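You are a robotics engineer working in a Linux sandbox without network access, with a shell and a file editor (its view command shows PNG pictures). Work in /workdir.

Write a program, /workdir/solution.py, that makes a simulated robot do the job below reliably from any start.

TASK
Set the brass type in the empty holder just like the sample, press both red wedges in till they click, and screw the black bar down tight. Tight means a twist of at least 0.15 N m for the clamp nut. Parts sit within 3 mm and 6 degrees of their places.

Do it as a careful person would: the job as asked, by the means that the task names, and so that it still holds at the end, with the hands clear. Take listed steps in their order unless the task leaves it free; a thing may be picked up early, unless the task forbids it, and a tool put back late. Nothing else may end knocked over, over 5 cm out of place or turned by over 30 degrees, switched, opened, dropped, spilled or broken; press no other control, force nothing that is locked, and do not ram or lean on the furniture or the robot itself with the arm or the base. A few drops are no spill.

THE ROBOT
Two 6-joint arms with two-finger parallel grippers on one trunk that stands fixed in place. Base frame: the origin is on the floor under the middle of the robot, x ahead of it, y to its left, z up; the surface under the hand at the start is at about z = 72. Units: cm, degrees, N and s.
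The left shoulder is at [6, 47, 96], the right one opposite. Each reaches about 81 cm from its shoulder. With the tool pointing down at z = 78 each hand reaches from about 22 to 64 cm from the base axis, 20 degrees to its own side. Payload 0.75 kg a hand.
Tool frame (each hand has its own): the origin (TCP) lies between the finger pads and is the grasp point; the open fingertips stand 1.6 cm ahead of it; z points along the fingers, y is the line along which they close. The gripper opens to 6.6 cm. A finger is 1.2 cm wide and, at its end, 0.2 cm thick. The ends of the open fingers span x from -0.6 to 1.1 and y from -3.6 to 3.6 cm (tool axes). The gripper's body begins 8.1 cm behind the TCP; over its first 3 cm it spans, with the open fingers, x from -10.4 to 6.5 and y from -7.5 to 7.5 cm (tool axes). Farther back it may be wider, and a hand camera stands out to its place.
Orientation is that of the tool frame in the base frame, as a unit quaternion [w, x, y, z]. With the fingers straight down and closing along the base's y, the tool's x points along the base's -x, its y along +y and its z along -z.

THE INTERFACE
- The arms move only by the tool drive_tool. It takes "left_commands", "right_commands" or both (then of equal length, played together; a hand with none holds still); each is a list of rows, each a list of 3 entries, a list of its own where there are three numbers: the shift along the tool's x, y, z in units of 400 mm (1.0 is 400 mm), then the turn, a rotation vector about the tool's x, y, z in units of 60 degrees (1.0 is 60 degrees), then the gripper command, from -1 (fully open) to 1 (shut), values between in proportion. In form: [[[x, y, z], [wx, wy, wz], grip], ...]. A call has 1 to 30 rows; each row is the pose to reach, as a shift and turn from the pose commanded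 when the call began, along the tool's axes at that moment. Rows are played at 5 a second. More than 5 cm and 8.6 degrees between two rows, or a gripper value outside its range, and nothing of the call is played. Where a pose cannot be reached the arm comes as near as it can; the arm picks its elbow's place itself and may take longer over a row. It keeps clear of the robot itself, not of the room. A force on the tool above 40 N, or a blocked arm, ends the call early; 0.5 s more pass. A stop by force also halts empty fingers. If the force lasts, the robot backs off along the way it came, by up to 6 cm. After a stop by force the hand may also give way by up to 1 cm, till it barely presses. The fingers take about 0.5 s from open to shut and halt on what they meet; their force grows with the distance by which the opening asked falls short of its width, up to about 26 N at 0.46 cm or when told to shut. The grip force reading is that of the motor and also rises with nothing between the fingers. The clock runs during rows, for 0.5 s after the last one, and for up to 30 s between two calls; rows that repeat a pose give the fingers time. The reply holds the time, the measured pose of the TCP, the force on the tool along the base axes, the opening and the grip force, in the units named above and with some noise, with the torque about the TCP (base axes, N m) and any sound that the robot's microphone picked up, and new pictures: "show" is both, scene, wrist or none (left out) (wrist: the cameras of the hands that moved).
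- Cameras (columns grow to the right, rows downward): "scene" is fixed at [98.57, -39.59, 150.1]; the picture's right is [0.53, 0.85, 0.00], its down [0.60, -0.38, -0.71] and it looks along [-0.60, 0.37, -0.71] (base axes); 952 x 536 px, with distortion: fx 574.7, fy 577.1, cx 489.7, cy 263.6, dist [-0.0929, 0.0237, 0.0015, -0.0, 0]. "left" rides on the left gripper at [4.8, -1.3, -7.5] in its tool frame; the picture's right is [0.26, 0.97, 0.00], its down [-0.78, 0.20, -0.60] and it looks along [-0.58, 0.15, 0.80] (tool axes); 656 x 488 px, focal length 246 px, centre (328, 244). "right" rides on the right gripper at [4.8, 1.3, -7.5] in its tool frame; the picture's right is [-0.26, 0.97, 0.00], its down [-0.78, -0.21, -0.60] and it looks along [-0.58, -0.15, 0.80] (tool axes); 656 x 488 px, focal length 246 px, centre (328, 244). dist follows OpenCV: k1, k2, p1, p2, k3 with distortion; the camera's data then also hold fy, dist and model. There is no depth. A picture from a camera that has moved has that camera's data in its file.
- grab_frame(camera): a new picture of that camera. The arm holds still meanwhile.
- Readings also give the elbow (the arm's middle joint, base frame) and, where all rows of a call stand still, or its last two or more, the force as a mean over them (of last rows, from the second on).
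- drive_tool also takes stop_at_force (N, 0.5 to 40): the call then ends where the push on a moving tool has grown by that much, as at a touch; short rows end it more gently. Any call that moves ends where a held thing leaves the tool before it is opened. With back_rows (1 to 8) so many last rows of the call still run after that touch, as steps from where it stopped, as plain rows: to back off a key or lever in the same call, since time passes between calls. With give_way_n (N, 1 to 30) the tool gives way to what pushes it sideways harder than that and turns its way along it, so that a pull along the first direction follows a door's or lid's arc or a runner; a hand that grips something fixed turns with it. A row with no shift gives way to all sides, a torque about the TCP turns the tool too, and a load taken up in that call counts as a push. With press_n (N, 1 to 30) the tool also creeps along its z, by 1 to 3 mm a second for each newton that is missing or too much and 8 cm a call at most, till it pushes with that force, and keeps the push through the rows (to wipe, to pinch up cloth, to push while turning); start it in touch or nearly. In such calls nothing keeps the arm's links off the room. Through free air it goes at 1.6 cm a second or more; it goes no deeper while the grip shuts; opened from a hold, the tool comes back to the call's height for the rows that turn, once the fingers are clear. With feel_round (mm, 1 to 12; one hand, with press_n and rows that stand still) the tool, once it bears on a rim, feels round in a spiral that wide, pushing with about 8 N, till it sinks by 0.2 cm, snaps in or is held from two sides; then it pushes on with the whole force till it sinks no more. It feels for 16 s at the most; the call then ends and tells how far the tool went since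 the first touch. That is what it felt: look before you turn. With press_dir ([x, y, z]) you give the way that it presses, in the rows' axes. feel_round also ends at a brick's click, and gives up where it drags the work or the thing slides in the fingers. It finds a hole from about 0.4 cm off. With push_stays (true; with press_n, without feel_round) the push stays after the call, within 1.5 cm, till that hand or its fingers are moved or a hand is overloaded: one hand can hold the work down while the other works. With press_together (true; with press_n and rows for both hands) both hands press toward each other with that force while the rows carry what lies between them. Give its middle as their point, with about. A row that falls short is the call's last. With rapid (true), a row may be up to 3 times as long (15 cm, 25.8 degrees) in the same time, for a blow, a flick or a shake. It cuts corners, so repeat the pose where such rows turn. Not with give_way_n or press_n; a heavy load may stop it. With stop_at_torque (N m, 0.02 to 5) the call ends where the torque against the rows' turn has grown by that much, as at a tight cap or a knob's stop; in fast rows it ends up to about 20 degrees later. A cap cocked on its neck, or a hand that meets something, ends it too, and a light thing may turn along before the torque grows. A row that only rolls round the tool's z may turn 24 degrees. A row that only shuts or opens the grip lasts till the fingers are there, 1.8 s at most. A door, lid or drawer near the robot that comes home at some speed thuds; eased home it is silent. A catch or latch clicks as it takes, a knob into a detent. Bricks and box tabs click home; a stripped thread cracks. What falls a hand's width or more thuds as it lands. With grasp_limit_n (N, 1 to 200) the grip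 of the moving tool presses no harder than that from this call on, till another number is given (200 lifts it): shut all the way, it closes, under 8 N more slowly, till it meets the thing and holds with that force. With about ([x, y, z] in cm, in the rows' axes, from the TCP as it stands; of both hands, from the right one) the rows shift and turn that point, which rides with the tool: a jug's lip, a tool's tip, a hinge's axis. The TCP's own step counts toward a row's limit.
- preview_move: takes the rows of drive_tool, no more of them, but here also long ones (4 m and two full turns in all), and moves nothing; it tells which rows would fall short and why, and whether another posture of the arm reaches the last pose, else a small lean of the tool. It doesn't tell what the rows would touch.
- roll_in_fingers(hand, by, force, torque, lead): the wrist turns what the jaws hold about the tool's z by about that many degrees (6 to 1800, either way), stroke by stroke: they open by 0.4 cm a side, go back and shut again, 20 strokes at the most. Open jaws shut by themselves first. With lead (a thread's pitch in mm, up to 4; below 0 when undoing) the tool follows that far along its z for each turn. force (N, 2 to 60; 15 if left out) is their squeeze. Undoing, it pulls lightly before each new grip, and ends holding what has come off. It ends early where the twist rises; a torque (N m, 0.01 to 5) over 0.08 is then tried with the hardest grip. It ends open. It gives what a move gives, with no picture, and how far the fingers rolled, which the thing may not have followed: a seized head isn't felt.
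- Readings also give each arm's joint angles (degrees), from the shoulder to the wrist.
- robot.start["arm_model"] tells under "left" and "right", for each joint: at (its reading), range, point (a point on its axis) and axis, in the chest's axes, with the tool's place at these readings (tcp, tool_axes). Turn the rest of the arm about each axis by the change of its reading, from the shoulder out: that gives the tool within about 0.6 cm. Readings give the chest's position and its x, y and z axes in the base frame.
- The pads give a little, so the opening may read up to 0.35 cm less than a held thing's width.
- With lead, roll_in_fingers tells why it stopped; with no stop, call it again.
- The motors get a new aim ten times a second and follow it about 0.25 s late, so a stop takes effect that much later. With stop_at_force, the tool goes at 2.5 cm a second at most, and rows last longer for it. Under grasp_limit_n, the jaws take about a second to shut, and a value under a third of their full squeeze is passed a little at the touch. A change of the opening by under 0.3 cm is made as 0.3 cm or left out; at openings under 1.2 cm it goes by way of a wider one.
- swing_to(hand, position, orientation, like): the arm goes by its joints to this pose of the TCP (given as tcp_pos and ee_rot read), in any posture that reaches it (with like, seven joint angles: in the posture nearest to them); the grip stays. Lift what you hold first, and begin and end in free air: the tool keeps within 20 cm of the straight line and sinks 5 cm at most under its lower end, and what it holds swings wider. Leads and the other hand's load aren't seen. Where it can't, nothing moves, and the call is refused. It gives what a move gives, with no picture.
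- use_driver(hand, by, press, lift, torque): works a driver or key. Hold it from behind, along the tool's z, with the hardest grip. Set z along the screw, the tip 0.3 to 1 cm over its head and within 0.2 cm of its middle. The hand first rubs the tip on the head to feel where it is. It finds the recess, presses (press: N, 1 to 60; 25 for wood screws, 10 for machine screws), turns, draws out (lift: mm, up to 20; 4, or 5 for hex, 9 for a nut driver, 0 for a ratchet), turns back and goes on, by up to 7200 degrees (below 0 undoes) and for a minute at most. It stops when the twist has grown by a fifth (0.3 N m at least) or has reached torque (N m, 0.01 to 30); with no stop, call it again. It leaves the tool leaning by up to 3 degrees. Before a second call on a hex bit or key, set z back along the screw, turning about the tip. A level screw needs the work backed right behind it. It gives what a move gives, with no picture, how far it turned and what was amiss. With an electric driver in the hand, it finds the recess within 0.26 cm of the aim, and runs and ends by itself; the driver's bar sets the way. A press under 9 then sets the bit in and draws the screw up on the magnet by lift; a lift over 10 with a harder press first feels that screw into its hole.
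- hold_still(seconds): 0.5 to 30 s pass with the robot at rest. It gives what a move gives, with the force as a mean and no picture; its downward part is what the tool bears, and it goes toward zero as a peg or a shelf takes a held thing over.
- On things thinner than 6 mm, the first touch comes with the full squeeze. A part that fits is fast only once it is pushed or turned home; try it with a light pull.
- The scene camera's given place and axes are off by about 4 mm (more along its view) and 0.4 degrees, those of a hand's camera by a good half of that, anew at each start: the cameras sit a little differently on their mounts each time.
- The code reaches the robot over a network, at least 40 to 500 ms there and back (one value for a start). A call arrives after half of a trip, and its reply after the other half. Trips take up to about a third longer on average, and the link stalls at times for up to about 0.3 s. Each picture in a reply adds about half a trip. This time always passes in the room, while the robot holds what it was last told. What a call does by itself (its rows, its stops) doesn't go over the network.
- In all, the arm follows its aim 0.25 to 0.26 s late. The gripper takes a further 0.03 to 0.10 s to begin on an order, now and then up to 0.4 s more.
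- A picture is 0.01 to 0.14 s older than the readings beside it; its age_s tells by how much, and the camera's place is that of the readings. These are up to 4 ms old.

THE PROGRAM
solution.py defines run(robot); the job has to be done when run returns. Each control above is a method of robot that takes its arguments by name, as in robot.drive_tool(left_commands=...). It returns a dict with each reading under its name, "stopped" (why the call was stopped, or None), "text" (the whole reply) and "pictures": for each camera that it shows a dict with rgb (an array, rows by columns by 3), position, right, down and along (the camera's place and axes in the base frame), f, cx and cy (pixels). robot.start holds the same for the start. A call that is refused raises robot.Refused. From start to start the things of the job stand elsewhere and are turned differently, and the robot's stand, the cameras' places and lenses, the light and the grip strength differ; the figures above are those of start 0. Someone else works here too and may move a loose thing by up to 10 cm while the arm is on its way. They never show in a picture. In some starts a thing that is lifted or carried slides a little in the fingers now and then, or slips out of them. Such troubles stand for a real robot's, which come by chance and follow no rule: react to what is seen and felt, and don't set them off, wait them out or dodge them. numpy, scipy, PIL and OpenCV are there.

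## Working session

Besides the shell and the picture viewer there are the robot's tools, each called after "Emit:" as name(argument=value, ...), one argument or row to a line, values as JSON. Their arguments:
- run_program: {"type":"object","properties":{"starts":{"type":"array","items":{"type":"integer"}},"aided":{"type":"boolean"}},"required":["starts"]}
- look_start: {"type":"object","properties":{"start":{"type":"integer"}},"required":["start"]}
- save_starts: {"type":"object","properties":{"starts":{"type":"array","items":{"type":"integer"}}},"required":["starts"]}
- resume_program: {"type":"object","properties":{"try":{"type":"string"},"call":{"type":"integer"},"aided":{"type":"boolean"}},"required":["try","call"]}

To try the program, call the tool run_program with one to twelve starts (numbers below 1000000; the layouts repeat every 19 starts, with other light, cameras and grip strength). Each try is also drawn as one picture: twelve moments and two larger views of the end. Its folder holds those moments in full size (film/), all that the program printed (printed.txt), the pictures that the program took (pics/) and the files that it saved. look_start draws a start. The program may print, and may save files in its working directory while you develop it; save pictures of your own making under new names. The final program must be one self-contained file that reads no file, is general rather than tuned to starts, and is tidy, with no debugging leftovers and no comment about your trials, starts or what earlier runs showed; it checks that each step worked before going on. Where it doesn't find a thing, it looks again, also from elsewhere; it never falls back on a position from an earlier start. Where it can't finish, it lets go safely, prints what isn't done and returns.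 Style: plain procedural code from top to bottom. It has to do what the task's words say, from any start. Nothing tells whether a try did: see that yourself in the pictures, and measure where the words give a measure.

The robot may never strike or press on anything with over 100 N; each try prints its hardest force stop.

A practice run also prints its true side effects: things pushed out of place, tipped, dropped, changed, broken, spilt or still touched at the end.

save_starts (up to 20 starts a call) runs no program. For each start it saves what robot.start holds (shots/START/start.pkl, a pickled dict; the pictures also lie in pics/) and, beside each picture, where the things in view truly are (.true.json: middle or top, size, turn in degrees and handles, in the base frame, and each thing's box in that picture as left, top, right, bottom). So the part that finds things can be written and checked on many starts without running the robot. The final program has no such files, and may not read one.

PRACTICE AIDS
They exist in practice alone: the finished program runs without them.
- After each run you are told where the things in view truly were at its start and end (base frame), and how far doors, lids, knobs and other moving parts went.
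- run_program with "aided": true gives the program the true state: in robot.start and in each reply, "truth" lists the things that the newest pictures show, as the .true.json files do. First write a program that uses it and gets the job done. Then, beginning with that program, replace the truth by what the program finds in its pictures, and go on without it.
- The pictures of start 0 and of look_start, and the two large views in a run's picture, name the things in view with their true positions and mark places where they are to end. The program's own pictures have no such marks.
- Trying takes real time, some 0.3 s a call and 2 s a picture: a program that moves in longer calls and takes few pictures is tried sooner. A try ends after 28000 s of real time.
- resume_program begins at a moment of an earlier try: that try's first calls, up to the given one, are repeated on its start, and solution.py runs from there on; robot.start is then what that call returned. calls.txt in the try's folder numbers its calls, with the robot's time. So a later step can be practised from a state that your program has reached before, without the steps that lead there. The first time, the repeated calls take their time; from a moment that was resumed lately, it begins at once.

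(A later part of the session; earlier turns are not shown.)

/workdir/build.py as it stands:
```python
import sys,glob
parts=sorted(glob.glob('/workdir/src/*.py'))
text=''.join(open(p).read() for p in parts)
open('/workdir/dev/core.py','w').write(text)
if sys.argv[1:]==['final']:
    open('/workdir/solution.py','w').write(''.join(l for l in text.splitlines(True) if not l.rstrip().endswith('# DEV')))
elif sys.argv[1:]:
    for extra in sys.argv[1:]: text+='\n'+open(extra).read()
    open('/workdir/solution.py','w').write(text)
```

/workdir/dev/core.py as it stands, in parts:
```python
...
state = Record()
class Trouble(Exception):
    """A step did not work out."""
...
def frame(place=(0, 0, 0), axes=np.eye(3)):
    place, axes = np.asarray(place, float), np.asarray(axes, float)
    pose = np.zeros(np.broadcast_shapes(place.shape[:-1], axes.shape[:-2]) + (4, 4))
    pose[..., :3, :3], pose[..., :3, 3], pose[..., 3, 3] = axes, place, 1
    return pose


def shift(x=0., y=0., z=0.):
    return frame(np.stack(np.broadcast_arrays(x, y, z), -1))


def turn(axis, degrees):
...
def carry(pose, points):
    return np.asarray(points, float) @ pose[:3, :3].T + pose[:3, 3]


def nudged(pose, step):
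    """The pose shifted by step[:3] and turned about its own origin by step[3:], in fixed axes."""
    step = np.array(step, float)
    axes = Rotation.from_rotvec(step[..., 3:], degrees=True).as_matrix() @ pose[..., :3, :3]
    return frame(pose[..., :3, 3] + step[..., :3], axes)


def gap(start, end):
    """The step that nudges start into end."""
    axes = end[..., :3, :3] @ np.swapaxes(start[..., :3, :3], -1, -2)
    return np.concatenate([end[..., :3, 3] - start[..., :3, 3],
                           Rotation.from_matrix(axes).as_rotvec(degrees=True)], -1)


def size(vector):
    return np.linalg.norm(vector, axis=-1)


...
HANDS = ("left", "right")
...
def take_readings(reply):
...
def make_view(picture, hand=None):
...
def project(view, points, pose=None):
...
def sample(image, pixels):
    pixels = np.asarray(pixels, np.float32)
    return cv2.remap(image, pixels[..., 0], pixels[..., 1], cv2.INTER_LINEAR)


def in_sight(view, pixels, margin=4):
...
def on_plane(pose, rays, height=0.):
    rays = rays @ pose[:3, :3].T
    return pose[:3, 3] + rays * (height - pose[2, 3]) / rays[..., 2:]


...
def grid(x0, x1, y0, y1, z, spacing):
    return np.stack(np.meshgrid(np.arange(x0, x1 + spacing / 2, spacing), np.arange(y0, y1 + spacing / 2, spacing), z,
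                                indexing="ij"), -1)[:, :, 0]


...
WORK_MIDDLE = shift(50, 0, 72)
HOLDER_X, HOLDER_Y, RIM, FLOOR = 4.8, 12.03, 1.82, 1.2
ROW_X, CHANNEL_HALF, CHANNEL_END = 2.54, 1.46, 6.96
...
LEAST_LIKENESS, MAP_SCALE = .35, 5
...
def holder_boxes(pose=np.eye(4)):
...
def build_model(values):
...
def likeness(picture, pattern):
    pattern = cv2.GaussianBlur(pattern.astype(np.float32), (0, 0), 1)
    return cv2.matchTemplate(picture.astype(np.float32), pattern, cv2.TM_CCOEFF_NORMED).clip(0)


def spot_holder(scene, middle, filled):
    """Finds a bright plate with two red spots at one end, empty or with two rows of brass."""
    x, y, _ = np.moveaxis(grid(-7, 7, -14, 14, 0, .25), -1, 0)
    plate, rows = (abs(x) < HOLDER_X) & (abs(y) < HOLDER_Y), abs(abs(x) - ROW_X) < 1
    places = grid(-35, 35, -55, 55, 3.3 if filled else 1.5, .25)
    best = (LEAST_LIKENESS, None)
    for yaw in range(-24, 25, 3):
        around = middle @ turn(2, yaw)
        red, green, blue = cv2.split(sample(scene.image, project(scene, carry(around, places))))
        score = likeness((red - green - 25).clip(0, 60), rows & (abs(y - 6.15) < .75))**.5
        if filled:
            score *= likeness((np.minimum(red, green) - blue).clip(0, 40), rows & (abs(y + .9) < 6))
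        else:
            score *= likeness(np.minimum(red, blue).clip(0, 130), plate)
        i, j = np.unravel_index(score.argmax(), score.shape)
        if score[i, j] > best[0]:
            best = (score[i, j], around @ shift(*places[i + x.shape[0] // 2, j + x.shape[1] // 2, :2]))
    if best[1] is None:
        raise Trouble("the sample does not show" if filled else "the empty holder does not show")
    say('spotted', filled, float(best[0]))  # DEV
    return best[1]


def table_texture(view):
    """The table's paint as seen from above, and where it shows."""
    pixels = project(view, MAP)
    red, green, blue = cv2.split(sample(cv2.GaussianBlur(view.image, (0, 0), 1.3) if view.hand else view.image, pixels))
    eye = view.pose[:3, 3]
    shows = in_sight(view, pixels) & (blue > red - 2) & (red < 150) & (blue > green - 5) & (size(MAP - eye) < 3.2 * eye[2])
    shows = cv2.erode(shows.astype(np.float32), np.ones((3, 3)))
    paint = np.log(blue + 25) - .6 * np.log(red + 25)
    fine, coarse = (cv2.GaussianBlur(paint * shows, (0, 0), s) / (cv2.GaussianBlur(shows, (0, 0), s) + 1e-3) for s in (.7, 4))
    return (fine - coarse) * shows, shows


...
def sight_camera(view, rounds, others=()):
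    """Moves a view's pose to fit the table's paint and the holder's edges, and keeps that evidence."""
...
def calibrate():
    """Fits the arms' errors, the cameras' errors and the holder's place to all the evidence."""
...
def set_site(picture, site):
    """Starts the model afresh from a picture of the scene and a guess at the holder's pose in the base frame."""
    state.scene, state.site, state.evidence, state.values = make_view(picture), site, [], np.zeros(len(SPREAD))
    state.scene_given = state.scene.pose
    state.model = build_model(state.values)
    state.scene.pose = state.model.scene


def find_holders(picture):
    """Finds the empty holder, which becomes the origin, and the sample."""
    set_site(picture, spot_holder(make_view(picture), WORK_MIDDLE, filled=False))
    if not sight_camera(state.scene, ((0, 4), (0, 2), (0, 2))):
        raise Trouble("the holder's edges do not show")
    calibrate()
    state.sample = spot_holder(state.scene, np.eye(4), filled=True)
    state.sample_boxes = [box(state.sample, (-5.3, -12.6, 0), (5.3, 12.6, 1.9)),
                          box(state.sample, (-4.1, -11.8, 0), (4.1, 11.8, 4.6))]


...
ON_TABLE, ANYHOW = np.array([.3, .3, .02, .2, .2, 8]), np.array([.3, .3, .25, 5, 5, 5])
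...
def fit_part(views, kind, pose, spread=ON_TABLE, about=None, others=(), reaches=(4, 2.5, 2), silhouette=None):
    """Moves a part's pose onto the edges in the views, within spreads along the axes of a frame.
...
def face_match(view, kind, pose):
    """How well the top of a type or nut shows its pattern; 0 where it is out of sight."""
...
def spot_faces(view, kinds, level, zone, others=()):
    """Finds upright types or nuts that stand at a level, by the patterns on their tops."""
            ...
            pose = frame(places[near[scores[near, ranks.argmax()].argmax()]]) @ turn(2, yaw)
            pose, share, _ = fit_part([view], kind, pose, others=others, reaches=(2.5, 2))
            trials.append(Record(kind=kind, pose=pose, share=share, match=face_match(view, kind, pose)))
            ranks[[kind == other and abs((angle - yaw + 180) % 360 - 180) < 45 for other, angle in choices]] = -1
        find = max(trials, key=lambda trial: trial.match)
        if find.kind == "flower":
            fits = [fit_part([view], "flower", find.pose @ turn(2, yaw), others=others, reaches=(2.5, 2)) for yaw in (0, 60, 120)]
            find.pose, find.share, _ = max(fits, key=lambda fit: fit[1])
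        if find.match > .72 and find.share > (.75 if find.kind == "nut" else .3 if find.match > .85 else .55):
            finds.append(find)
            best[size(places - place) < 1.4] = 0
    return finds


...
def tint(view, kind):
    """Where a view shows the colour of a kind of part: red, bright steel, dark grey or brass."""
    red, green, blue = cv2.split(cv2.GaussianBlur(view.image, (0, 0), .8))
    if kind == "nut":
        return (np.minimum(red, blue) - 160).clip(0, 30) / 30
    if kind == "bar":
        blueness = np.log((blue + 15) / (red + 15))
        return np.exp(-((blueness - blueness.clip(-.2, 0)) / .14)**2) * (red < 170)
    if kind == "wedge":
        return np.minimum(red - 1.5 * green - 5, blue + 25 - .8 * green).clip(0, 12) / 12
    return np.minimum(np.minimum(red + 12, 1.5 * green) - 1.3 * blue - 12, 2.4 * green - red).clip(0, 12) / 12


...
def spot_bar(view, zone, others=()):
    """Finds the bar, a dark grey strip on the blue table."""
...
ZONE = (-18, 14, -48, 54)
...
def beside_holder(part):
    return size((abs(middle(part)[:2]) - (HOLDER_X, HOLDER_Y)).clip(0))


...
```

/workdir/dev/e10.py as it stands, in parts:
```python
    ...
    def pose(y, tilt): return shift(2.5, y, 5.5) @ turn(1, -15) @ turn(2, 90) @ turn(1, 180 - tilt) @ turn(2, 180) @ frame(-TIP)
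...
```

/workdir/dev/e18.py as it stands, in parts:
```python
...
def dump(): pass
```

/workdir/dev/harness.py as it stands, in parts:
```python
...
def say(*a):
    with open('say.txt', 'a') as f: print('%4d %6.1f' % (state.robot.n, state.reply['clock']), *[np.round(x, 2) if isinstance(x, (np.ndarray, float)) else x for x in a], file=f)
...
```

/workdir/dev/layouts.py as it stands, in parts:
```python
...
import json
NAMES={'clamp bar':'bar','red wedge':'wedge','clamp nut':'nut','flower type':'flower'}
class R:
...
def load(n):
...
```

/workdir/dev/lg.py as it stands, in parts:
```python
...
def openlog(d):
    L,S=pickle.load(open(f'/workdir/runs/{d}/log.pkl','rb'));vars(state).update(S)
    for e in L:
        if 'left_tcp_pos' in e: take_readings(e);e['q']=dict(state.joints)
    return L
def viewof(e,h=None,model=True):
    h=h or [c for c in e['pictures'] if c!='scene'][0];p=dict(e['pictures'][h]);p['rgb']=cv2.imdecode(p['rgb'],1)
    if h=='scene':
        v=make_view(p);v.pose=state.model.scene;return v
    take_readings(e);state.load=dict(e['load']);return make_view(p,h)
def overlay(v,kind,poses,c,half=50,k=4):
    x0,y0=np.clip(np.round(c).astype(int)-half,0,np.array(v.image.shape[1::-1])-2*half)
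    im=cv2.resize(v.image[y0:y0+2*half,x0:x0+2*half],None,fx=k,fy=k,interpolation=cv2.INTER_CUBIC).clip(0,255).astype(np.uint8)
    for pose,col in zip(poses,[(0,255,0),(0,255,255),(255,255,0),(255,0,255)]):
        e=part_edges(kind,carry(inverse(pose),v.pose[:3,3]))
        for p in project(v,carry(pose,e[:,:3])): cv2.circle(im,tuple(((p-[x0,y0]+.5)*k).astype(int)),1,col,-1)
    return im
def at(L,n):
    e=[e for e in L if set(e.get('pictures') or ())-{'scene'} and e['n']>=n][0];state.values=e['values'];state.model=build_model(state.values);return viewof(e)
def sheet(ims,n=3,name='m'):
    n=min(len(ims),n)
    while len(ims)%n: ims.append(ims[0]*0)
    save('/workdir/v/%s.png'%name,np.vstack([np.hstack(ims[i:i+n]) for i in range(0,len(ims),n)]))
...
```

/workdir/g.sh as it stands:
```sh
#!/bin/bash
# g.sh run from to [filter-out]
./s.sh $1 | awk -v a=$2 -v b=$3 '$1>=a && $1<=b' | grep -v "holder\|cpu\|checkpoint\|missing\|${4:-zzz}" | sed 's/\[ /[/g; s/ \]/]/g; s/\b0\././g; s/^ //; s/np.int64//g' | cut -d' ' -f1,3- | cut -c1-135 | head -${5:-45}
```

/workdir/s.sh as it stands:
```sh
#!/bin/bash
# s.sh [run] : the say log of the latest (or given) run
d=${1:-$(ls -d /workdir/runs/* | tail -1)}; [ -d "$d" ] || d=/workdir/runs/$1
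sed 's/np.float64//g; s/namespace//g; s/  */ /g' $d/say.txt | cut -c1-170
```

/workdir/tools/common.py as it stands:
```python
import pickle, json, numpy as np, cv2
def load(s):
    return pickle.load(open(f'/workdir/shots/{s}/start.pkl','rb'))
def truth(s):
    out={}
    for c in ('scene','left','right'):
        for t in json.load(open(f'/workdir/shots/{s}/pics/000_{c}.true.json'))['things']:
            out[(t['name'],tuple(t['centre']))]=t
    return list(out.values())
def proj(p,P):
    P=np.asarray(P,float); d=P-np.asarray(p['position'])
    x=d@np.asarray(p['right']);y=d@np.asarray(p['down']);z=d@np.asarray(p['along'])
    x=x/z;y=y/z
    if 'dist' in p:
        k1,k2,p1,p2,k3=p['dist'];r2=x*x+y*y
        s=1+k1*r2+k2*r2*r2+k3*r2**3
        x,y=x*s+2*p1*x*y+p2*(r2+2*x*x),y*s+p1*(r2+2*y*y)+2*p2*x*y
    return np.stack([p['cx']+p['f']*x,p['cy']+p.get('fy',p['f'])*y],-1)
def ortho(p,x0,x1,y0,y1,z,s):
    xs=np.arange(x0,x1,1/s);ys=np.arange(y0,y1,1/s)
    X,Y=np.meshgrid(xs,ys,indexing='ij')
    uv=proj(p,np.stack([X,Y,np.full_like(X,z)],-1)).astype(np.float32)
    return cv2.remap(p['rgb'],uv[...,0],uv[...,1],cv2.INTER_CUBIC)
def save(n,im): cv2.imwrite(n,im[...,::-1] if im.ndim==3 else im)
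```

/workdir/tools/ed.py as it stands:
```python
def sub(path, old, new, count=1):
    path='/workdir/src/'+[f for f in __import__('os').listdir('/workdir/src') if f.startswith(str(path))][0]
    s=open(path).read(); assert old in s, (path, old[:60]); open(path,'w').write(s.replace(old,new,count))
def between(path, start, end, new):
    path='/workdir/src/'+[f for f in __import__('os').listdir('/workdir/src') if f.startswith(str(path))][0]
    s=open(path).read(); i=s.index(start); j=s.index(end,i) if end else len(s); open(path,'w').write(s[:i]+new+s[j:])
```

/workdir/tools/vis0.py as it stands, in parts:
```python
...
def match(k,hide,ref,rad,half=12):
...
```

```bash
cd /workdir/tools && cat > e_2.py <<'EOF'
from ed import *
between(40, "def spot_holder(", "def table_texture(", '''def spot_holder(scene, middle, filled=None):
    """Finds a bright plate with two red spots at one end: the one filled with brass or, given that one, the empty one."""
    x, y, _ = np.moveaxis(grid(-7, 7, -14, 14, 0, .25), -1, 0)
    plate, rows = (abs(x) < HOLDER_X) & (abs(y) < HOLDER_Y), abs(abs(x) - ROW_X) < 1
    places, centres = grid(-35, 35, -55, 55, 3.3 if filled is None else 1.5, .25), grid(-28, 28, -41, 41, 0, .25)
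    best = (LEAST_LIKENESS, None)
    for yaw in range(-24, 25, 3):
        around = middle @ turn(2, yaw)
        red, green, blue = cv2.split(sample(scene.image, project(scene, carry(around, places))))
        score = likeness((red - green - 25).clip(0, 60), rows & (abs(y - 6.15) < .75))**.5
        if filled is None:
            score *= likeness((np.minimum(red, green) - blue).clip(0, 40), rows & (abs(y + .9) < 6))
        else:
            score *= likeness(np.minimum(red, blue).clip(0, 130), plate) * (size(carry(around, centres) - filled[:3, 3]) > 9)
        if score.max() > best[0]:
            best = (score.max(), around @ frame(centres.reshape(-1, 3)[score.argmax()]))
    if best[1] is None:
        raise Trouble("the sample does not show" if filled is None else "the empty holder does not show")
    say('spotted', filled is None, float(best[0]))  # DEV
    return best[1]


''')
sub(40, """    set_site(picture, spot_holder(make_view(picture), WORK_MIDDLE, filled=False))
""", """    scene = make_view(picture)
    set_site(picture, spot_holder(scene, WORK_MIDDLE, filled=spot_holder(scene, WORK_MIDDLE)))
""")
sub(40, "spot_holder(state.scene, np.eye(4), filled=True)", "spot_holder(state.scene, np.eye(4))")
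sub(30, """    pixels = np.asarray(pixels, np.float32)
    return""", """    pixels = np.asarray(pixels, np.float32)
    if not pixels.size:
        return np.zeros(pixels.shape[:-1] + image.shape[2:])
    return""")
EOF
python e_2.py && cd .. && python build.py && cat > tools/t91.py <<'EOF'
import sys,glob,os; sys.path[:0]=['/workdir/dev']
from lg import *
notes=[]
core.say=lambda *a: notes.append(a)
HOLD={0:(52.5,-1),1:(47.5,-1),2:(52.5,-1),3:(57.5,-6),4:(47.5,4),5:(52.5,4),6:(47.5,4),7:(42.5,-1),8:(42.5,-1),9:(57.5,-6),10:(47.5,4),11:(42.5,-1),12:(52.5,-1),13:(57.5,-6),14:(57.5,-1),15:(47.5,4),16:(57.5,-1),17:(52.5,-1),18:(57.5,-6)}
for s in sorted(map(int,os.listdir('/workdir/shots')))[int(sys.argv[1])::2]:
    st=pickle.load(open(f'/workdir/shots/{s}/start.pkl','rb')); notes.clear()
    vars(state).clear(); state.joints,state.opening={}, {}; state.load=dict.fromkeys(HANDS,0.); take_readings(st)
    try: find_holders(st['pictures']['scene'])
    except Trouble as t:
        print(s,'TROUBLE',t,notes); continue
    ok=[sight_camera(make_view(st['pictures'][h],h),((22,0),(5,0),(3,3))) for h in HANDS]; calibrate()
    site=nudged(state.site,state.values[:6]); off=site[:2,3]-HOLD[s%19]; g=gap(np.eye(4),state.sample)
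    bad=size(off)>1.3 or not all(ok) or size(g[:2]-(2.9,-28.5))>.7 or abs(gap(np.eye(4),site)[5])>2 or min(n[2] for n in notes)<.48
    if bad: print(s,s%19,ok,off,round(gap(np.eye(4),site)[5],1),g[[0,1,5]],[round(n[2],2) for n in notes])
EOF
(OMP_NUM_THREADS=1 python tools/t91.py 0 > /tmp/a0 & OMP_NUM_THREADS=1 python tools/t91.py 1 > /tmp/a1; wait); cat /tmp/a0 /tmp/a1
```

```text
8 8 [True, True] [ 0.18 -0.53] 0.3 [  2.23 -29.16  -3.  ] [0.61, 0.8, 0.6]
2002 7 [True, True] [ 0.67 -0.86] -0.8 [  2.95 -27.63   3.  ] [0.65, 0.66, 0.64]
2004 9 [True, True] [ 0.46 -0.28] 0.1 [  2.75 -28.65   3.  ] [0.42, 0.79, 0.43]
2014 0 [True, True] [-0.35  0.78] 0.2 [  2.03 -28.14  -3.  ] [0.56, 0.6, 0.56]
2044 11 [True, True] [-0.38  0.05] -0.0 [  2.   -28.64  -3.  ] [0.6, 0.63, 0.6]
2058 6 [True, True] [ 0.13 -0.06] -0.1 [  2.75 -28.25   0.  ] [0.48, 0.64, 0.47]
11 11 [True, True] [-0.17 -0.2 ] -0.2 [  2.   -28.64  -3.  ] [0.56, 0.6, 0.54]
1010 3 [True, False] [ 0.17 -0.64] -0.1 [  2.77 -28.89   3.  ] [0.59, 0.78, 0.59]
2049 16 [True, True] [-0.08  0.28] -0.1 [  2.03 -28.14  -3.  ] [0.49, 0.85, 0.49]
```

```bash
cd /workdir && cat > tools/t92.py <<'EOF'
import sys,glob,os; sys.path[:0]=['/workdir/dev']
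from lg import *
core.say=lambda *a: None
out=[]
for s in sorted(map(int,os.listdir('/workdir/shots')))[int(sys.argv[1])::2]:
    scene=make_view(pickle.load(open(f'/workdir/shots/{s}/start.pkl','rb'))['pictures']['scene'])
    m=spot_holder(scene,WORK_MIDDLE); h=spot_holder(scene,WORK_MIDDLE,m)
    x, y, _ = np.moveaxis(grid(-7, 7, -14, 14, 0, .25), -1, 0)
    plate, rows = (abs(x) < HOLDER_X) & (abs(y) < HOLDER_Y), abs(abs(x) - ROW_X) < 1
    centres=grid(-28, 28, -41, 41, 0, .25); r=[]
    for filled in (True,False):
        places=grid(-35, 35, -55, 55, 3.3 if filled else 1.5, .25); best=0
        for yaw in range(-24,25,3):
            around=WORK_MIDDLE@turn(2,yaw)
            red, green, blue = cv2.split(sample(scene.image, project(scene, carry(around, places))))
            score = likeness((red - green - 25).clip(0, 60), rows & (abs(y - 6.15) < .75))**.5
            score *= likeness((np.minimum(red, green) - blue).clip(0, 40), rows & (abs(y + .9) < 6)) if filled else likeness(np.minimum(red, blue).clip(0, 130), plate)*(size(carry(around,centres)-h[:3,3])>9)
            best=max(best,(score*(size(carry(around,centres)-m[:3,3])>9)).max())
        r.append(best)
    out.append(r)
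out=np.array(out); print(np.sort(out[:,0])[-6:],np.sort(out[:,1])[-6:])
EOF
(OMP_NUM_THREADS=1 python tools/t92.py 0 > /tmp/a0 & OMP_NUM_THREADS=1 python tools/t92.py 1 > /tmp/a1; wait); cat /tmp/a0 /tmp/a1; ./g.sh 065_start1026 0 100 "settled" 40;  ./g.sh 065_start1029 280 460 "settled\|inspected\|down\|slid" 50
```

```text
[0.28 0.29 0.29 0.31 0.34 0.37] [0.32 0.34 0.34 0.34 0.35 0.41]
[0.25 0.26 0.27 0.27 0.29 0.4 ] [0.3  0.3  0.3  0.32 0.32 0.32]
2 spotted False .73
2 spotted True .56
4 STEP 0 finding the parts
41 stray bar [11.5 3.75 2.] .21 [11.23 11.43 .55 -10.05 11.23 -88.98] -1.29
41 stray nut [11.5 3.75 2.] .28 [13.82 5.61 1.02 -22.24 -118.25 -1.41] -1.29
47 stray bar [11.5 17. 2.] .33 [11.06 17.49 .82 -11.41 12.11 -89.5] -1.25
47 stray nut [11.5 17. 2.] .33 [11.52 17.07 1.78 1.34 -110.11 -1.01] -.79
53 stray bar [11.5 22.75 2.] .25 [11.45 14.74 1.01 -1.51 -5.77 89.89] -1.3
53 stray nut [11.5 22.75 2.] .26 [13.85 22.54 .87 -39.42 -81.81 -43.22] -1.3
63 stray bar [11.5 52.5 2.] .32 [19.32 51.34 2.45 37.04 -22.12 -83.43] -2.75
63 stray nut [11.5 52.5 2.] .26 [8.86 55.55 .76 56.65 71.27 85.05] -.32
69 stray nut [8.75 52. 2.] .35 [9. 52.5 1.22 115.93 22.88 127.12] -.1
78 stray nut [-15.5 -39. 2.] .05 [-18.39 -39.26 1.8 124.1 26.41 104.25] .17
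84 stray nut [-8.5 -40.5 2.] .03 [-9.43 -37.8 2.39 73.93 93.83 53.24] -.25
90 stray nut [-15.5 -28.5 2.] .32 [-14.5 -28.61 1.32 -159.51 -74.8 -14.29] -.16
90 STEP 1 making room
90 plan wedge right 13.43 [5.97 -1.57 .8 95.07 -48.08 95.12] tilt 39.29 w 2.4 [-13.16 -13.31 .8 -119.27 -15.7 -119.27]
283 STEP 9 setting the A
283 plan A left 5.68 [6.36 23.36 -. -.05 -.01 -30.21] tilt 22.52 w 2.0 [-13. 8. . -. -. -105.]
293 TROUBLE stopped in row 6 (left hand): the held thing left the tool; the commanded pose is now the measured one
300 rows in doubt
300 plan A left 6.16 [5.18 23.27 . -.01 -.03 -30.71] tilt 22.53 w 2.0 [-13. 8. . -. -. -105.]
310 TROUBLE stopped in row 5 (left hand): the held thing left the tool; the commanded pose is now the measured one
317 rows in doubt
317 plan A left 7.15 [4.71 23.56 -. .04 -.01 -31.76] tilt 22.5 w 2.0 [-13. 8. . -. -. -105.]
327 TROUBLE stopped in row 10 (left hand): the held thing left the tool; the commanded pose is now the measured one
333 rows in doubt
333 plan A left 5.32 [-7.99 11.84 . .01 -.04 -87.24] tilt 15.03 w 2.3 [-13. 8. . -. -. -105.]
340 in hand A .92 2.24 [-. .03 .07 -.05 .07 -.06]
343 plan A right 1.77 [-12.95 7.92 . -. -. -105.] tilt 15.0 w 2.0 False
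352 TROUBLE stopped in row 6 (right hand): the held thing left the tool; the commanded pose is now the measured one
358 rows in doubt
358 plan A right 1.77 [-12.94 7.71 -. .07 -.05 -105.62] tilt 15.02 w 2.0 False
366 in hand A .72 1.93 [.13 -.02 .1 .21 -.16 -.1]
366 way 0 (yaw=(-90.0), lean=-16, start=(-2.4864597783179843), rest=(0), short=0) 1.06
374 STEP 10 setting the R
374 plan R left 5.72 [1.37 27.7 -. .07 -.03 -70.44] tilt 14.99 w 2.0 [-13. 8. . -. -. -90.]
383 in hand R .66 1.93 [.1 .03 .05 -.57 -.15 -.13]
386 plan R right 2.22 [-13.06 8.01 . -. -. -90.] tilt 22.5 w 2.0 False
394 in hand R .83 1.93 [.09 -.01 .01 -.07 . .66]
394 way 0 (yaw=(-90.0), lean=-16, start=(-.23559356852990432), rest=(0), short=0) 1.49
402 STEP 11 setting the M
402 plan M left 8.23 [-8.61 39.89 -. -.08 -.06 37.85] tilt 37.45 w 3.12 False
410 in hand M .56 3.04 [.06 .04 -. .95 -.1 1.82]
410 way 7 (yaw=(-90.0), lean=-16, start=(2.7423525834503018), rest=(0), short=(1.3023525834503014)) 5.2
417 shove options 1448
417 finger left 4.22 tilt 37.5 [-45.39 60.97 56.97 1.23 25.67 60.3]
423 shoved [-. -.13 .46]
427 STEP 12 setting the flower
427 plan flower left 6.1 [.67 22.14 -. -.07 -.1 -17.56] tilt 45.11 w 2.0 False
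436 in hand flower .66 1.93 [-.01 .01 .07 -.19 -.41 .8]
436 way 40 (yaw=(-90.0), lean=-24, start=(4.489999999999999), rest=(-9), short=0) 2.99
444 STEP 13 pressing a wedge in
444 plan wedge left 12.68 [-13.33 16.79 .8 -12.73 89.3 12.76] tilt .04 w 2.1 [-13.31 11.84 .8 -58.11 75.73 58.11]
451 TROUBLE stopped in row 6 (left hand): the held thing left the tool; the commanded pose is now the measured one
459 plan wedge left 12.59 [-17.15 16.81 1.05 41.84 100.83 100.8] tilt 37.52 w 1.6 [-13. 8. . . . .]
```

```bash
cd /workdir && python - <<'EOF'
import sys; sys.path[:0]=['/workdir/dev']
from lg import *
L=openlog('065_start1026')
ims=[]
for e in L[:90]:
    if e.get('pictures'):
        v=at(L,e['n']); 
        c=on_plane(v.pose,np.array([0,-.55,1.]))
        if c[1]<-18: 
            print(e['n'],v.hand,v.pose[:3,3],c); ims.append(cv2.resize(v.image,None,fx=.6,fy=.6).astype(np.uint8))
sheet(ims[:12],4)
EOF
grep missing runs/065_start1026/say.txt | cut -c1-70 | head -30; for d in runs/065*; do grep "STEP 1 " $d/say.txt | cut -c1-12; done | tr '\n' ' '
```

```text
7 right [ -1.69 -29.37  24.47] [  2.65 -29.79   0.  ]
9 right [ -0.66 -24.37  23.25] [  6.1  -25.08   0.  ]
11 right [ -8.3  -21.26  24.56] [ -7.02 -24.53   0.  ]
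19 right [ -3.66 -19.22  23.37] [  4.51 -23.73   0.  ]
27 right [ -5.09 -39.16  24.35] [ -4.   -42.33   0.  ]
72 right [ -2.09 -24.07  23.95] [ -2.13 -32.62   0.  ]
74 right [ -7.49 -36.86  15.95] [-14.43 -38.8    0.  ]
76 right [-19.15 -33.    16.46] [-16.17 -41.26   0.  ]
78 right [-14.77 -45.27  16.71] [-13.85 -42.83   0.  ]
80 right [-10.59 -42.14  17.62] [ -7.93 -39.44   0.  ]
82 right [ -4.24 -33.11  15.44] [-11.7  -36.45   0.  ]
84 right [ -0.74 -44.3   15.27] [-10.04 -45.74   0.  ]
86 right [ -8.25 -30.92  16.06] [-15.95 -29.27   0.  ]
88 right [-17.5  -23.2   17.02] [-19.58 -27.02   0.  ]
90 right [-17.35 -36.07  15.73] [-16.85 -32.23   0.  ]
   9   15.2 missing K E P S flower W A R M wedge bar nut
  11   18.8 missing K E P S flower W A R M wedge bar nut
  14   27.7 missing P S flower R wedge bar nut
  16   33.2 missing P flower R bar nut
  19   45.8 missing P flower R bar nut
  21   50.8 missing P flower bar nut
  24   63.3 missing P bar nut
  27   72.7 missing P bar nut
  30   82.0 missing bar nut
  53  202.2 missing bar nut
  55  237.1 missing bar nut
  69  306.9 missing nut
  90  389.5    22   58.0    21   56.5    40  113.2    20   44.0    28   66.5    20   48.1    25   69.1    18   44.9    30   74.5    29   76.6  
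```

View /workdir/v/m.png

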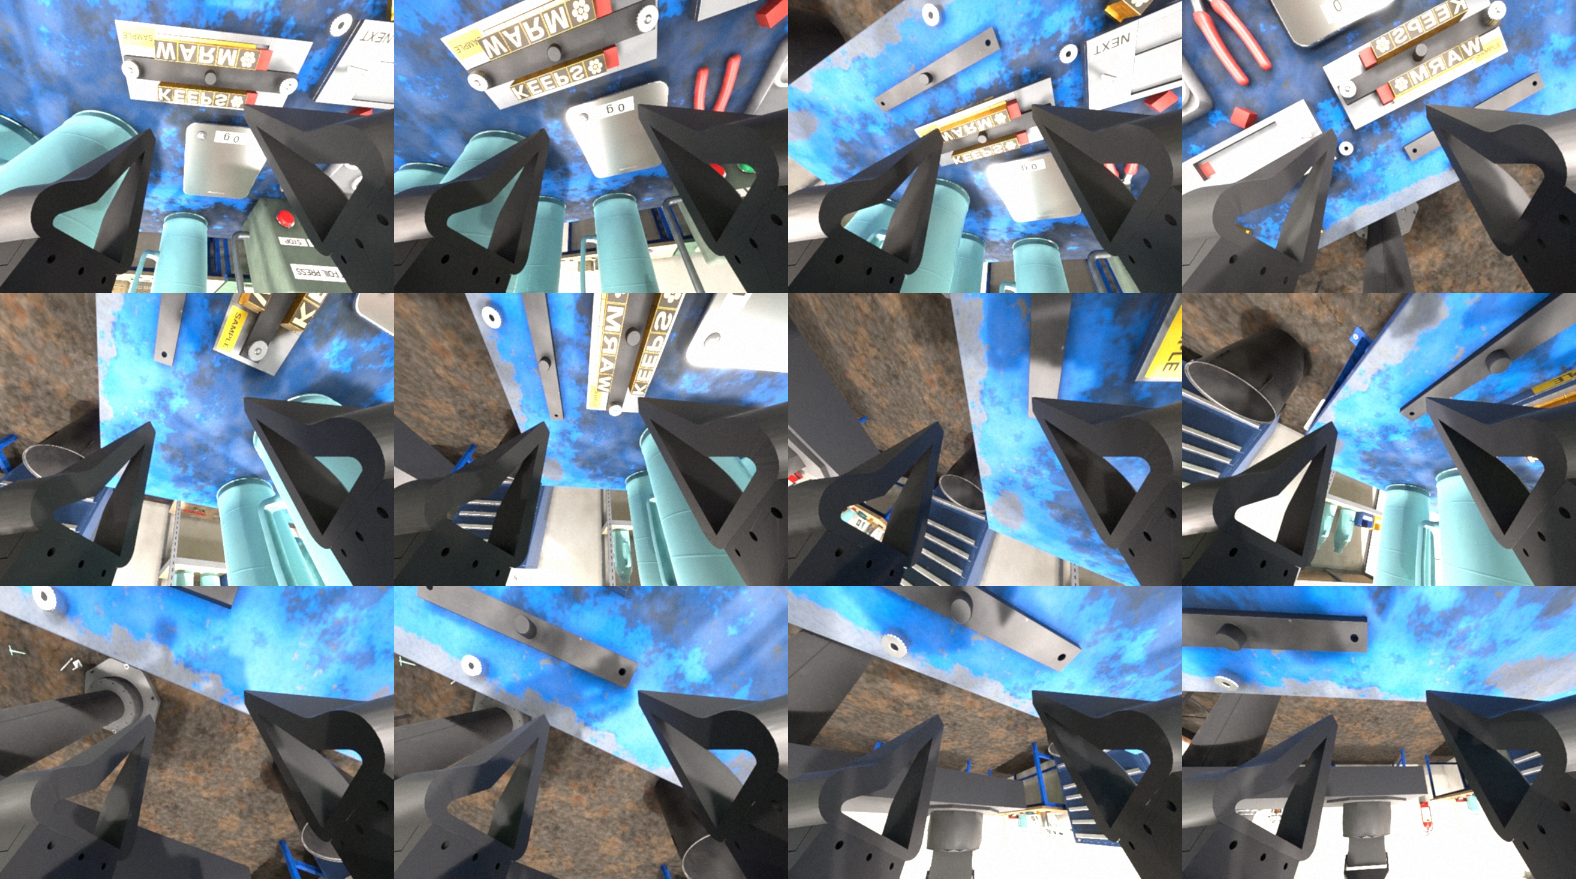

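```bash
cd /workdir && python - <<'EOF'
import sys; sys.path[:0]=['/workdir/dev']
from lg import *
L=openlog('065_start1026')
ims=[]
bar=shift(-8.7,-33.2)@turn(2,-87); nut=shift(-14.5,-28.5)
for n in (11,19,27,72,76,82,86,88,90):
    v=at(L,n); sight_camera(v,[(8, 0), (3, 3), (3, 2)],state.sample_boxes)
    fixed=holder_boxes()+state.sample_boxes
    pb,sb,_=fit_part([v],'bar',bar,ON_TABLE*[3,3,1,1,1,1],others=fixed,reaches=(8,4,2.5,2))
    pn,sn,_=fit_part([v],'nut',nut,others=fixed,reaches=(8,4,2.5,2))
    px=project(v,carry(pb,grid(-9,9,0,0,1,3).reshape(-1,3)))
    print(n,'bar',round(sb,2),sample(tint(v,'bar'),px[None])[0],sample(v.image,px[None])[0][[1,5]].round().tolist(),[round(f.match,2) for f in spot_bar(v,ZONE,fixed)],'nut',round(sn,2),round(face_match(v,'nut',pn),2),pn[:2,3],len(spot_faces(v,['nut'],0,ZONE,fixed)))
    ims.append(overlay(v,'nut',[pn],project(v,pn[:3,3]),30,5))
sheet(ims,5)
EOF
```

```text
11 bar 0.97 [0.   0.   0.   0.56 0.   0.   0.  ] [[206.0, 198.0, 196.0], [198.0, 188.0, 182.0]] [] nut 0.69 0.92 [-14.56 -28.51] 0
19 bar 0.93 [0.   0.32 0.51 1.   0.   0.   0.  ] [[62.0, 65.0, 75.0], [204.0, 194.0, 186.0]] [] nut 0.0 0.0 [-14.5 -28.5] 0
27 bar 0.74 [0. 0. 0. 0. 0. 0. 0.] [[0.0, 0.0, 0.0], [181.0, 174.0, 169.0]] [] nut 0.0 0.0 [-14.5 -28.5] 0
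72 bar 0.98 [0. 1. 0. 1. 0. 0. 0.] [[159.0, 153.0, 151.0], [201.0, 191.0, 185.0]] [] nut 0.47 0.92 [-14.7  -28.49] 0
76 bar 0.66 [0.   1.   1.   1.   1.   0.89 1.  ] [[143.0, 138.0, 135.0], [133.0, 130.0, 134.0]] [] nut 0.0 0.0 [-14.5 -28.5] 0
82 bar 0.93 [0.   0.   0.   1.   0.27 0.   0.  ] [[0.0, 0.0, 0.0], [227.0, 215.0, 210.0]] [] nut 0.52 0.83 [-14.84 -28.45] 0
86 bar 0.62 [0. 0. 0. 1. 0. 0. 0.] [[0.0, 0.0, 0.0], [228.0, 218.0, 212.0]] [] nut 0.63 0.86 [-14.59 -28.69] 0
88 bar 0.96 [0.   0.   0.   0.2  0.49 0.   1.  ] [[223.0, 215.0, 213.0], [42.0, 53.0, 75.0]] [] nut 0.5 0.91 [-14.45 -28.42] 0
90 bar 0.0 [0. 0. 0. 0. 0. 0. 0.] [[0.0, 0.0, 0.0], [0.0, 0.0, 0.0]] [] nut 0.67 0.91 [-14.54 -28.57] 0
```

View /workdir/v/m.png

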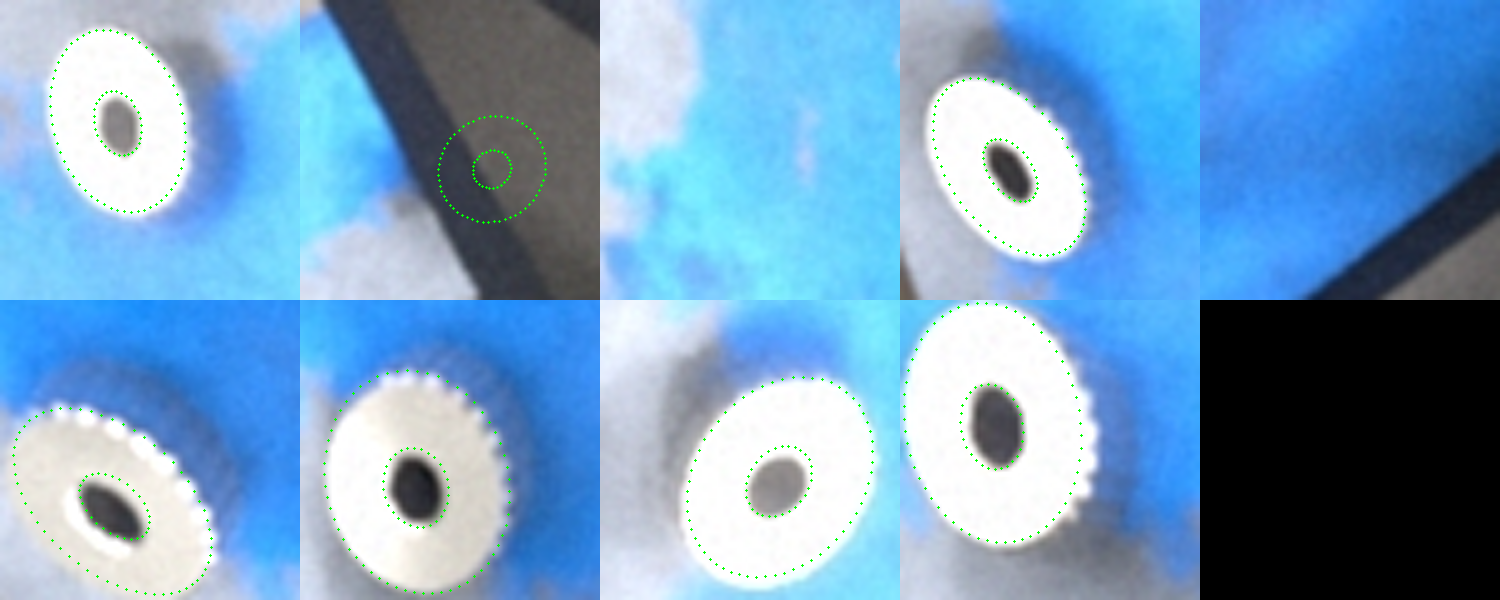

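```bash
cd /workdir && cat > tools/t93.py <<'EOF'
import sys,glob,os,json,re; sys.path[:0]=['/workdir/dev']
from lg import *
HOLD={0:(52.5,-1),1:(47.5,-1),2:(52.5,-1),3:(57.5,-6),4:(47.5,4),5:(52.5,4),6:(47.5,4),7:(42.5,-1),8:(42.5,-1),9:(57.5,-6),10:(47.5,4),11:(42.5,-1),12:(52.5,-1),13:(57.5,-6),14:(57.5,-1),15:(47.5,4),16:(57.5,-1),17:(52.5,-1),18:(57.5,-6)}
def truth(lay):
    T={}
    for d in glob.glob('/workdir/shots/*'):
        if int(os.path.basename(d))%19==lay:
            for t in json.load(open(d+'/pics/000_scene.true.json'))['things']:
                T[(t['name'],round(t['centre'][0]),round(t['centre'][1]))]=(t['name'],np.array(t['centre'][:2])-HOLD[lay],t['yaw'])
    return list(T.values())
core.say=lambda *a:None
out=[]
for d in sorted(glob.glob('/workdir/runs/0[3-6]*')):
    name=os.path.basename(d)
    if name[:3] not in ('036','038','039','050','053','065') or name=='065_start1033': continue
    s=int(name.split('start')[1]); L=openlog(name)
    end=int([l for l in open(d+'/say.txt') if 'STEP 1 ' in l][0].split()[0])
    for e in L:
        if 4<e['n']<=end and e.get('pictures'):
            nxt=[f for f in L if f['n']>e['n']][0]
            state.values=nxt['values'];state.model=build_model(state.values);v=viewof(e)
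            v.image=v.image.astype(np.uint8)
            out.append((s,e['n'],v,holder_boxes()+state.sample_boxes))
pickle.dump((out,{k:truth(k) for k in range(19)}),open('/tmp/views.pkl','wb'));print(len(out))
EOF
python tools/t93.py && cat > tools/t94.py <<'EOF'
import sys,inspect as insp; sys.path[:0]=['/workdir/dev']
from lg import *
views,T=pickle.load(open('/tmp/views.pkl','rb'))
src=insp.getsource(core.spot_faces).replace('(.75 if find.kind == "nut"','(.2 if find.kind == "nut"'); exec(src,vars(core))
rows=[]
for s,n,v,fixed in views:
    v.image=v.image.astype(np.float32)
    for f in core.spot_faces(v,['nut'],0,ZONE,fixed):
        if beside_holder(f)>.6:
            d,name=min((size(p-f.pose[:2,3]),nm) for nm,p,_ in T[s%19])
            rows.append((name=='clamp nut' and d<1,round(f.match,2),round(float(f.share),2),s,n,name if d<2.5 else f.pose[:2,3].round().tolist()))
print(sum(r[0] for r in rows),'true;  low:',sorted((r[2],r[1],r[3]) for r in rows if r[0] and r[2]<=.75))
print('false',sum(not r[0] for r in rows),sorted([r[1:] for r in rows if not r[0]])[::-1][:25])
EOF
python tools/t94.py
```

```text
393
161 true;  low: [(0.41, 0.92, 1026), (0.42, 0.91, 1026), (0.48, 0.89, 1026), (0.53, 0.86, 1026), (0.53, 0.92, 1035), (0.54, 0.92, 1026), (0.56, 0.8, 1026), (0.56, 0.84, 1026), (0.57, 0.84, 1026), (0.62, 0.91, 1026), (0.62, 0.94, 8), (0.71, 0.92, 28), (0.74, 0.93, 1024), (0.74, 0.93, 1026)]
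false 140 [(0.96, 0.36, 8, 13, [-4.0, -27.0]), (0.96, 0.34, 11, 11, [-9.0, -22.0]), (0.96, 0.33, 1037, 23, [-6.0, -42.0]), (0.96, 0.33, 1037, 11, [-9.0, -22.0]), (0.96, 0.33, 1036, 11, [-5.0, -17.0]), (0.96, 0.33, 1031, 23, [-10.0, -16.0]), (0.96, 0.33, 1029, 33, [-7.0, -37.0]), (0.96, 0.33, 1029, 11, [-7.0, -37.0]), (0.96, 0.33, 1028, 21, [-9.0, -20.0]), (0.96, 0.33, 1028, 19, [-8.0, -40.0]), (0.96, 0.33, 1027, 11, [-7.0, -40.0]), (0.96, 0.33, 1026, 84, [-8.0, -43.0]), (0.96, 0.33, 1026, 82, [-8.0, -43.0]), (0.96, 0.33, 1026, 27, [-8.0, -43.0]), (0.96, 0.33, 1026, 21, [-9.0, -23.0]), (0.96, 0.33, 1026, 11, [-9.0, -23.0]), (0.96, 0.33, 1022, 11, [-6.0, -31.0]), (0.96, 0.33, 1020, 11, [-8.0, -23.0]), (0.96, 0.33, 1020, 9, [-3.0, -42.0]), (0.96, 0.33, 1016, 11, [-8.0, -19.0]), (0.96, 0.33, 1016, 9, [-6.0, -39.0]), (0.96, 0.33, 1014, 23, [-6.0, -29.0]), (0.96, 0.33, 1014, 13, [-6.0, -28.0]), (0.96, 0.33, 1004, 11, [-10.0, -37.0]), (0.96, 0.33, 52, 21, [-9.0, -16.0])]
```

```bash
cd /workdir && sed -i 's/^print(.false.*/print("false",sorted([(r[2],)+r[1:2]+r[3:] for r in rows if not r[0]])[::-1][:22])/' tools/t94.py && python tools/t94.py | tail -1; cat > tools/t95.py <<'EOF'
import sys,inspect as insp; sys.path[:0]=['/workdir/dev']
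from lg import *
views,T=pickle.load(open('/tmp/views.pkl','rb'))
src=insp.getsource(core.tint)
exec(src.replace('red < 170','red < %s'%sys.argv[1]),vars(core))
good=0;bad=[];seen={}
for s,n,v,fixed in views:
    v.image=v.image.astype(np.float32)
    p=[p for nm,p,_ in T[s%19] if 'bar' in nm][0]
    seen.setdefault(s,[])
    for f in core.spot_bar(v,ZONE,fixed):
        if size(p-f.pose[:2,3])<1: good+=1;seen[s].append(n)
        else: bad.append((s,n,f.pose[:2,3].round().tolist(),p.round().tolist(),round(float(f.share),2),round(float(f.match),2)))
print(sys.argv[1],good,bad,[s for s in seen if not seen[s]])
EOF
(OMP_NUM_THREADS=1 python tools/t95.py 170 > /tmp/a0 & OMP_NUM_THREADS=1 python tools/t95.py 245 > /tmp/a1; wait); cat /tmp/a0 /tmp/a1
```

```text
false [(0.46, 0.85, 1010, 23, [-8.0, -17.0]), (0.41, 0.94, 22, 23, [-8.0, -37.0]), (0.4, 0.93, 47, 16, [-8.0, -18.0]), (0.4, 0.92, 18, 21, [-15.0, -24.0]), (0.4, 0.92, 10, 23, [-5.0, -17.0]), (0.4, 0.9, 22, 16, [-9.0, -17.0]), (0.39, 0.95, 1028, 11, [-8.0, -40.0]), (0.39, 0.94, 1016, 11, [-6.0, -39.0]), (0.38, 0.95, 41, 9, [-7.0, -37.0]), (0.38, 0.94, 35, 9, [-10.0, -36.0]), (0.38, 0.91, 1016, 18, [-8.0, -18.0]), (0.38, 0.81, 1026, 80, [-8.0, -43.0]), (0.37, 0.94, 1029, 18, [-8.0, -17.0]), (0.37, 0.94, 1001, 11, [-3.0, -42.0]), (0.36, 0.96, 8, 13, [-4.0, -27.0]), (0.36, 0.95, 47, 9, [-6.0, -39.0]), (0.36, 0.94, 1006, 9, [-6.0, -42.0]), (0.36, 0.94, 8, 33, [-4.0, -27.0]), (0.36, 0.92, 22, 21, [-7.0, -38.0]), (0.34, 0.96, 11, 11, [-9.0, -22.0]), (0.34, 0.93, 37, 7, [-6.0, -42.0]), (0.34, 0.87, 8, 5, [-7.0, -47.0])]
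Still running in the background as job /tmp/bash_jobs.1000/a2fa1425dbb1 (pid 16557).
```

```bash
cat /tmp/a0 /tmp/a1; ps aux | grep t95 | head; free -g
```

```text
agent    16681  0.0  0.0   4320  2644 ?        S    17:44   0:00 grep t95
               total        used        free      shared  buff/cache   available
Mem:               3           2           1           0           0           1
Swap:              0           0           0
```

```bash
pkill -f t95.py; sleep 2; cd /workdir && sed -i 's/    v.image=v.image.astype(np.float32)/    v=Record(**{**vars(v),"image":v.image.astype(np.float32)})/' tools/t95.py && time timeout 280 python tools/t95.py 245; time timeout 280 python tools/t95.py 170
```

```text
245 83 [] [18]
170 77 [] [18]
real	2m14.963s
user	2m13.232s
sys	0m0.666s

real	2m16.291s
user	2m14.523s
sys	0m0.384s
```

```bash
cd /workdir && grep -h " stray " runs/0[3-6]*/say.txt -H | sed 's/runs\///; s/\/say.txt: *//; s/\[ */[/g; s/  */ /g' | python -c "
import sys,re
R=[]
for l in sys.stdin:
    m=re.match(r'(\S+) \S+ stray (\w+) \[(.*?)\] (\S+) \[(.*?)\] (\S+)',l)
    if m and float(m[4])>.28: R.append((float(m[4]),m[2],m[1][:13],[round(float(x)) for x in m[5].split()[:3]],float(m[6])))
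for r in sorted(R)[:34]: print(*r)
print(len(R))"
```

```text
0.29 bar 037_start1764 [0, 0, 4] 0.17
0.29 nut 053_start1022 [11, 51, 1] -0.75
0.29 wedge 050_start1016 [4, 6, 2] -0.23
0.29 wedge 050_start1016 [4, 6, 2] -0.14
0.29 wedge 053_start1020 [11, -9, 1] -1.29
0.31 wedge 039_start3759 [11, -9, 1] -1.3
0.32 bar 065_start1026 [19, 51, 2] -2.75
0.32 nut 065_start1026 [-14, -29, 1] -0.16
0.32 wedge 053_start1020 [4, 6, 2] -0.14
0.33 bar 065_start1026 [11, 17, 1] -1.25
0.33 nut 065_start1026 [12, 17, 2] -0.79
0.34 wedge 039_start3753 [4, 6, 2] -0.1
0.34 wedge 053_start1020 [4, 6, 2] -0.16
0.34 wedge 053_start1020 [4, 6, 2] -0.14
0.35 nut 065_start1026 [9, 52, 1] -0.1
0.35 wedge 050_start1016 [4, 6, 2] -0.14
0.36 wedge 039_start3751 [4, 6, 2] -0.11
0.37 wedge 050_start1016 [4, 6, 2] -0.19
0.37 wedge 050_start1016 [4, 6, 2] -0.15
0.37 wedge 053_start1020 [4, 6, 2] -0.1
0.39 wedge 039_start3759 [4, 6, 2] -0.14
0.39 wedge 039_start3763 [4, 6, 2] -0.05
0.39 wedge 050_start1016 [4, 6, 2] -0.18
0.39 wedge 053_start1020 [4, 6, 2] -0.17
0.4 wedge 039_start3745 [3, 6, 2] -0.15
0.4 wedge 039_start3756 [4, 6, 2] -0.13
0.4 wedge 050_start1016 [4, 6, 2] -0.2
0.41 wedge 050_start1016 [4, 6, 2] -0.08
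0.42 bar 037_start1586 [0, 0, 2] -0.04
0.42 wedge 039_start3741 [4, 6, 2] -0.13
0.42 wedge 039_start3747 [4, 6, 2] -0.22
0.42 wedge 053_start1020 [4, 6, 2] -0.09
0.43 wedge 050_start1016 [4, 6, 2] -0.13
0.43 wedge 053_start1020 [4, 6, 2] -0.12
57
```

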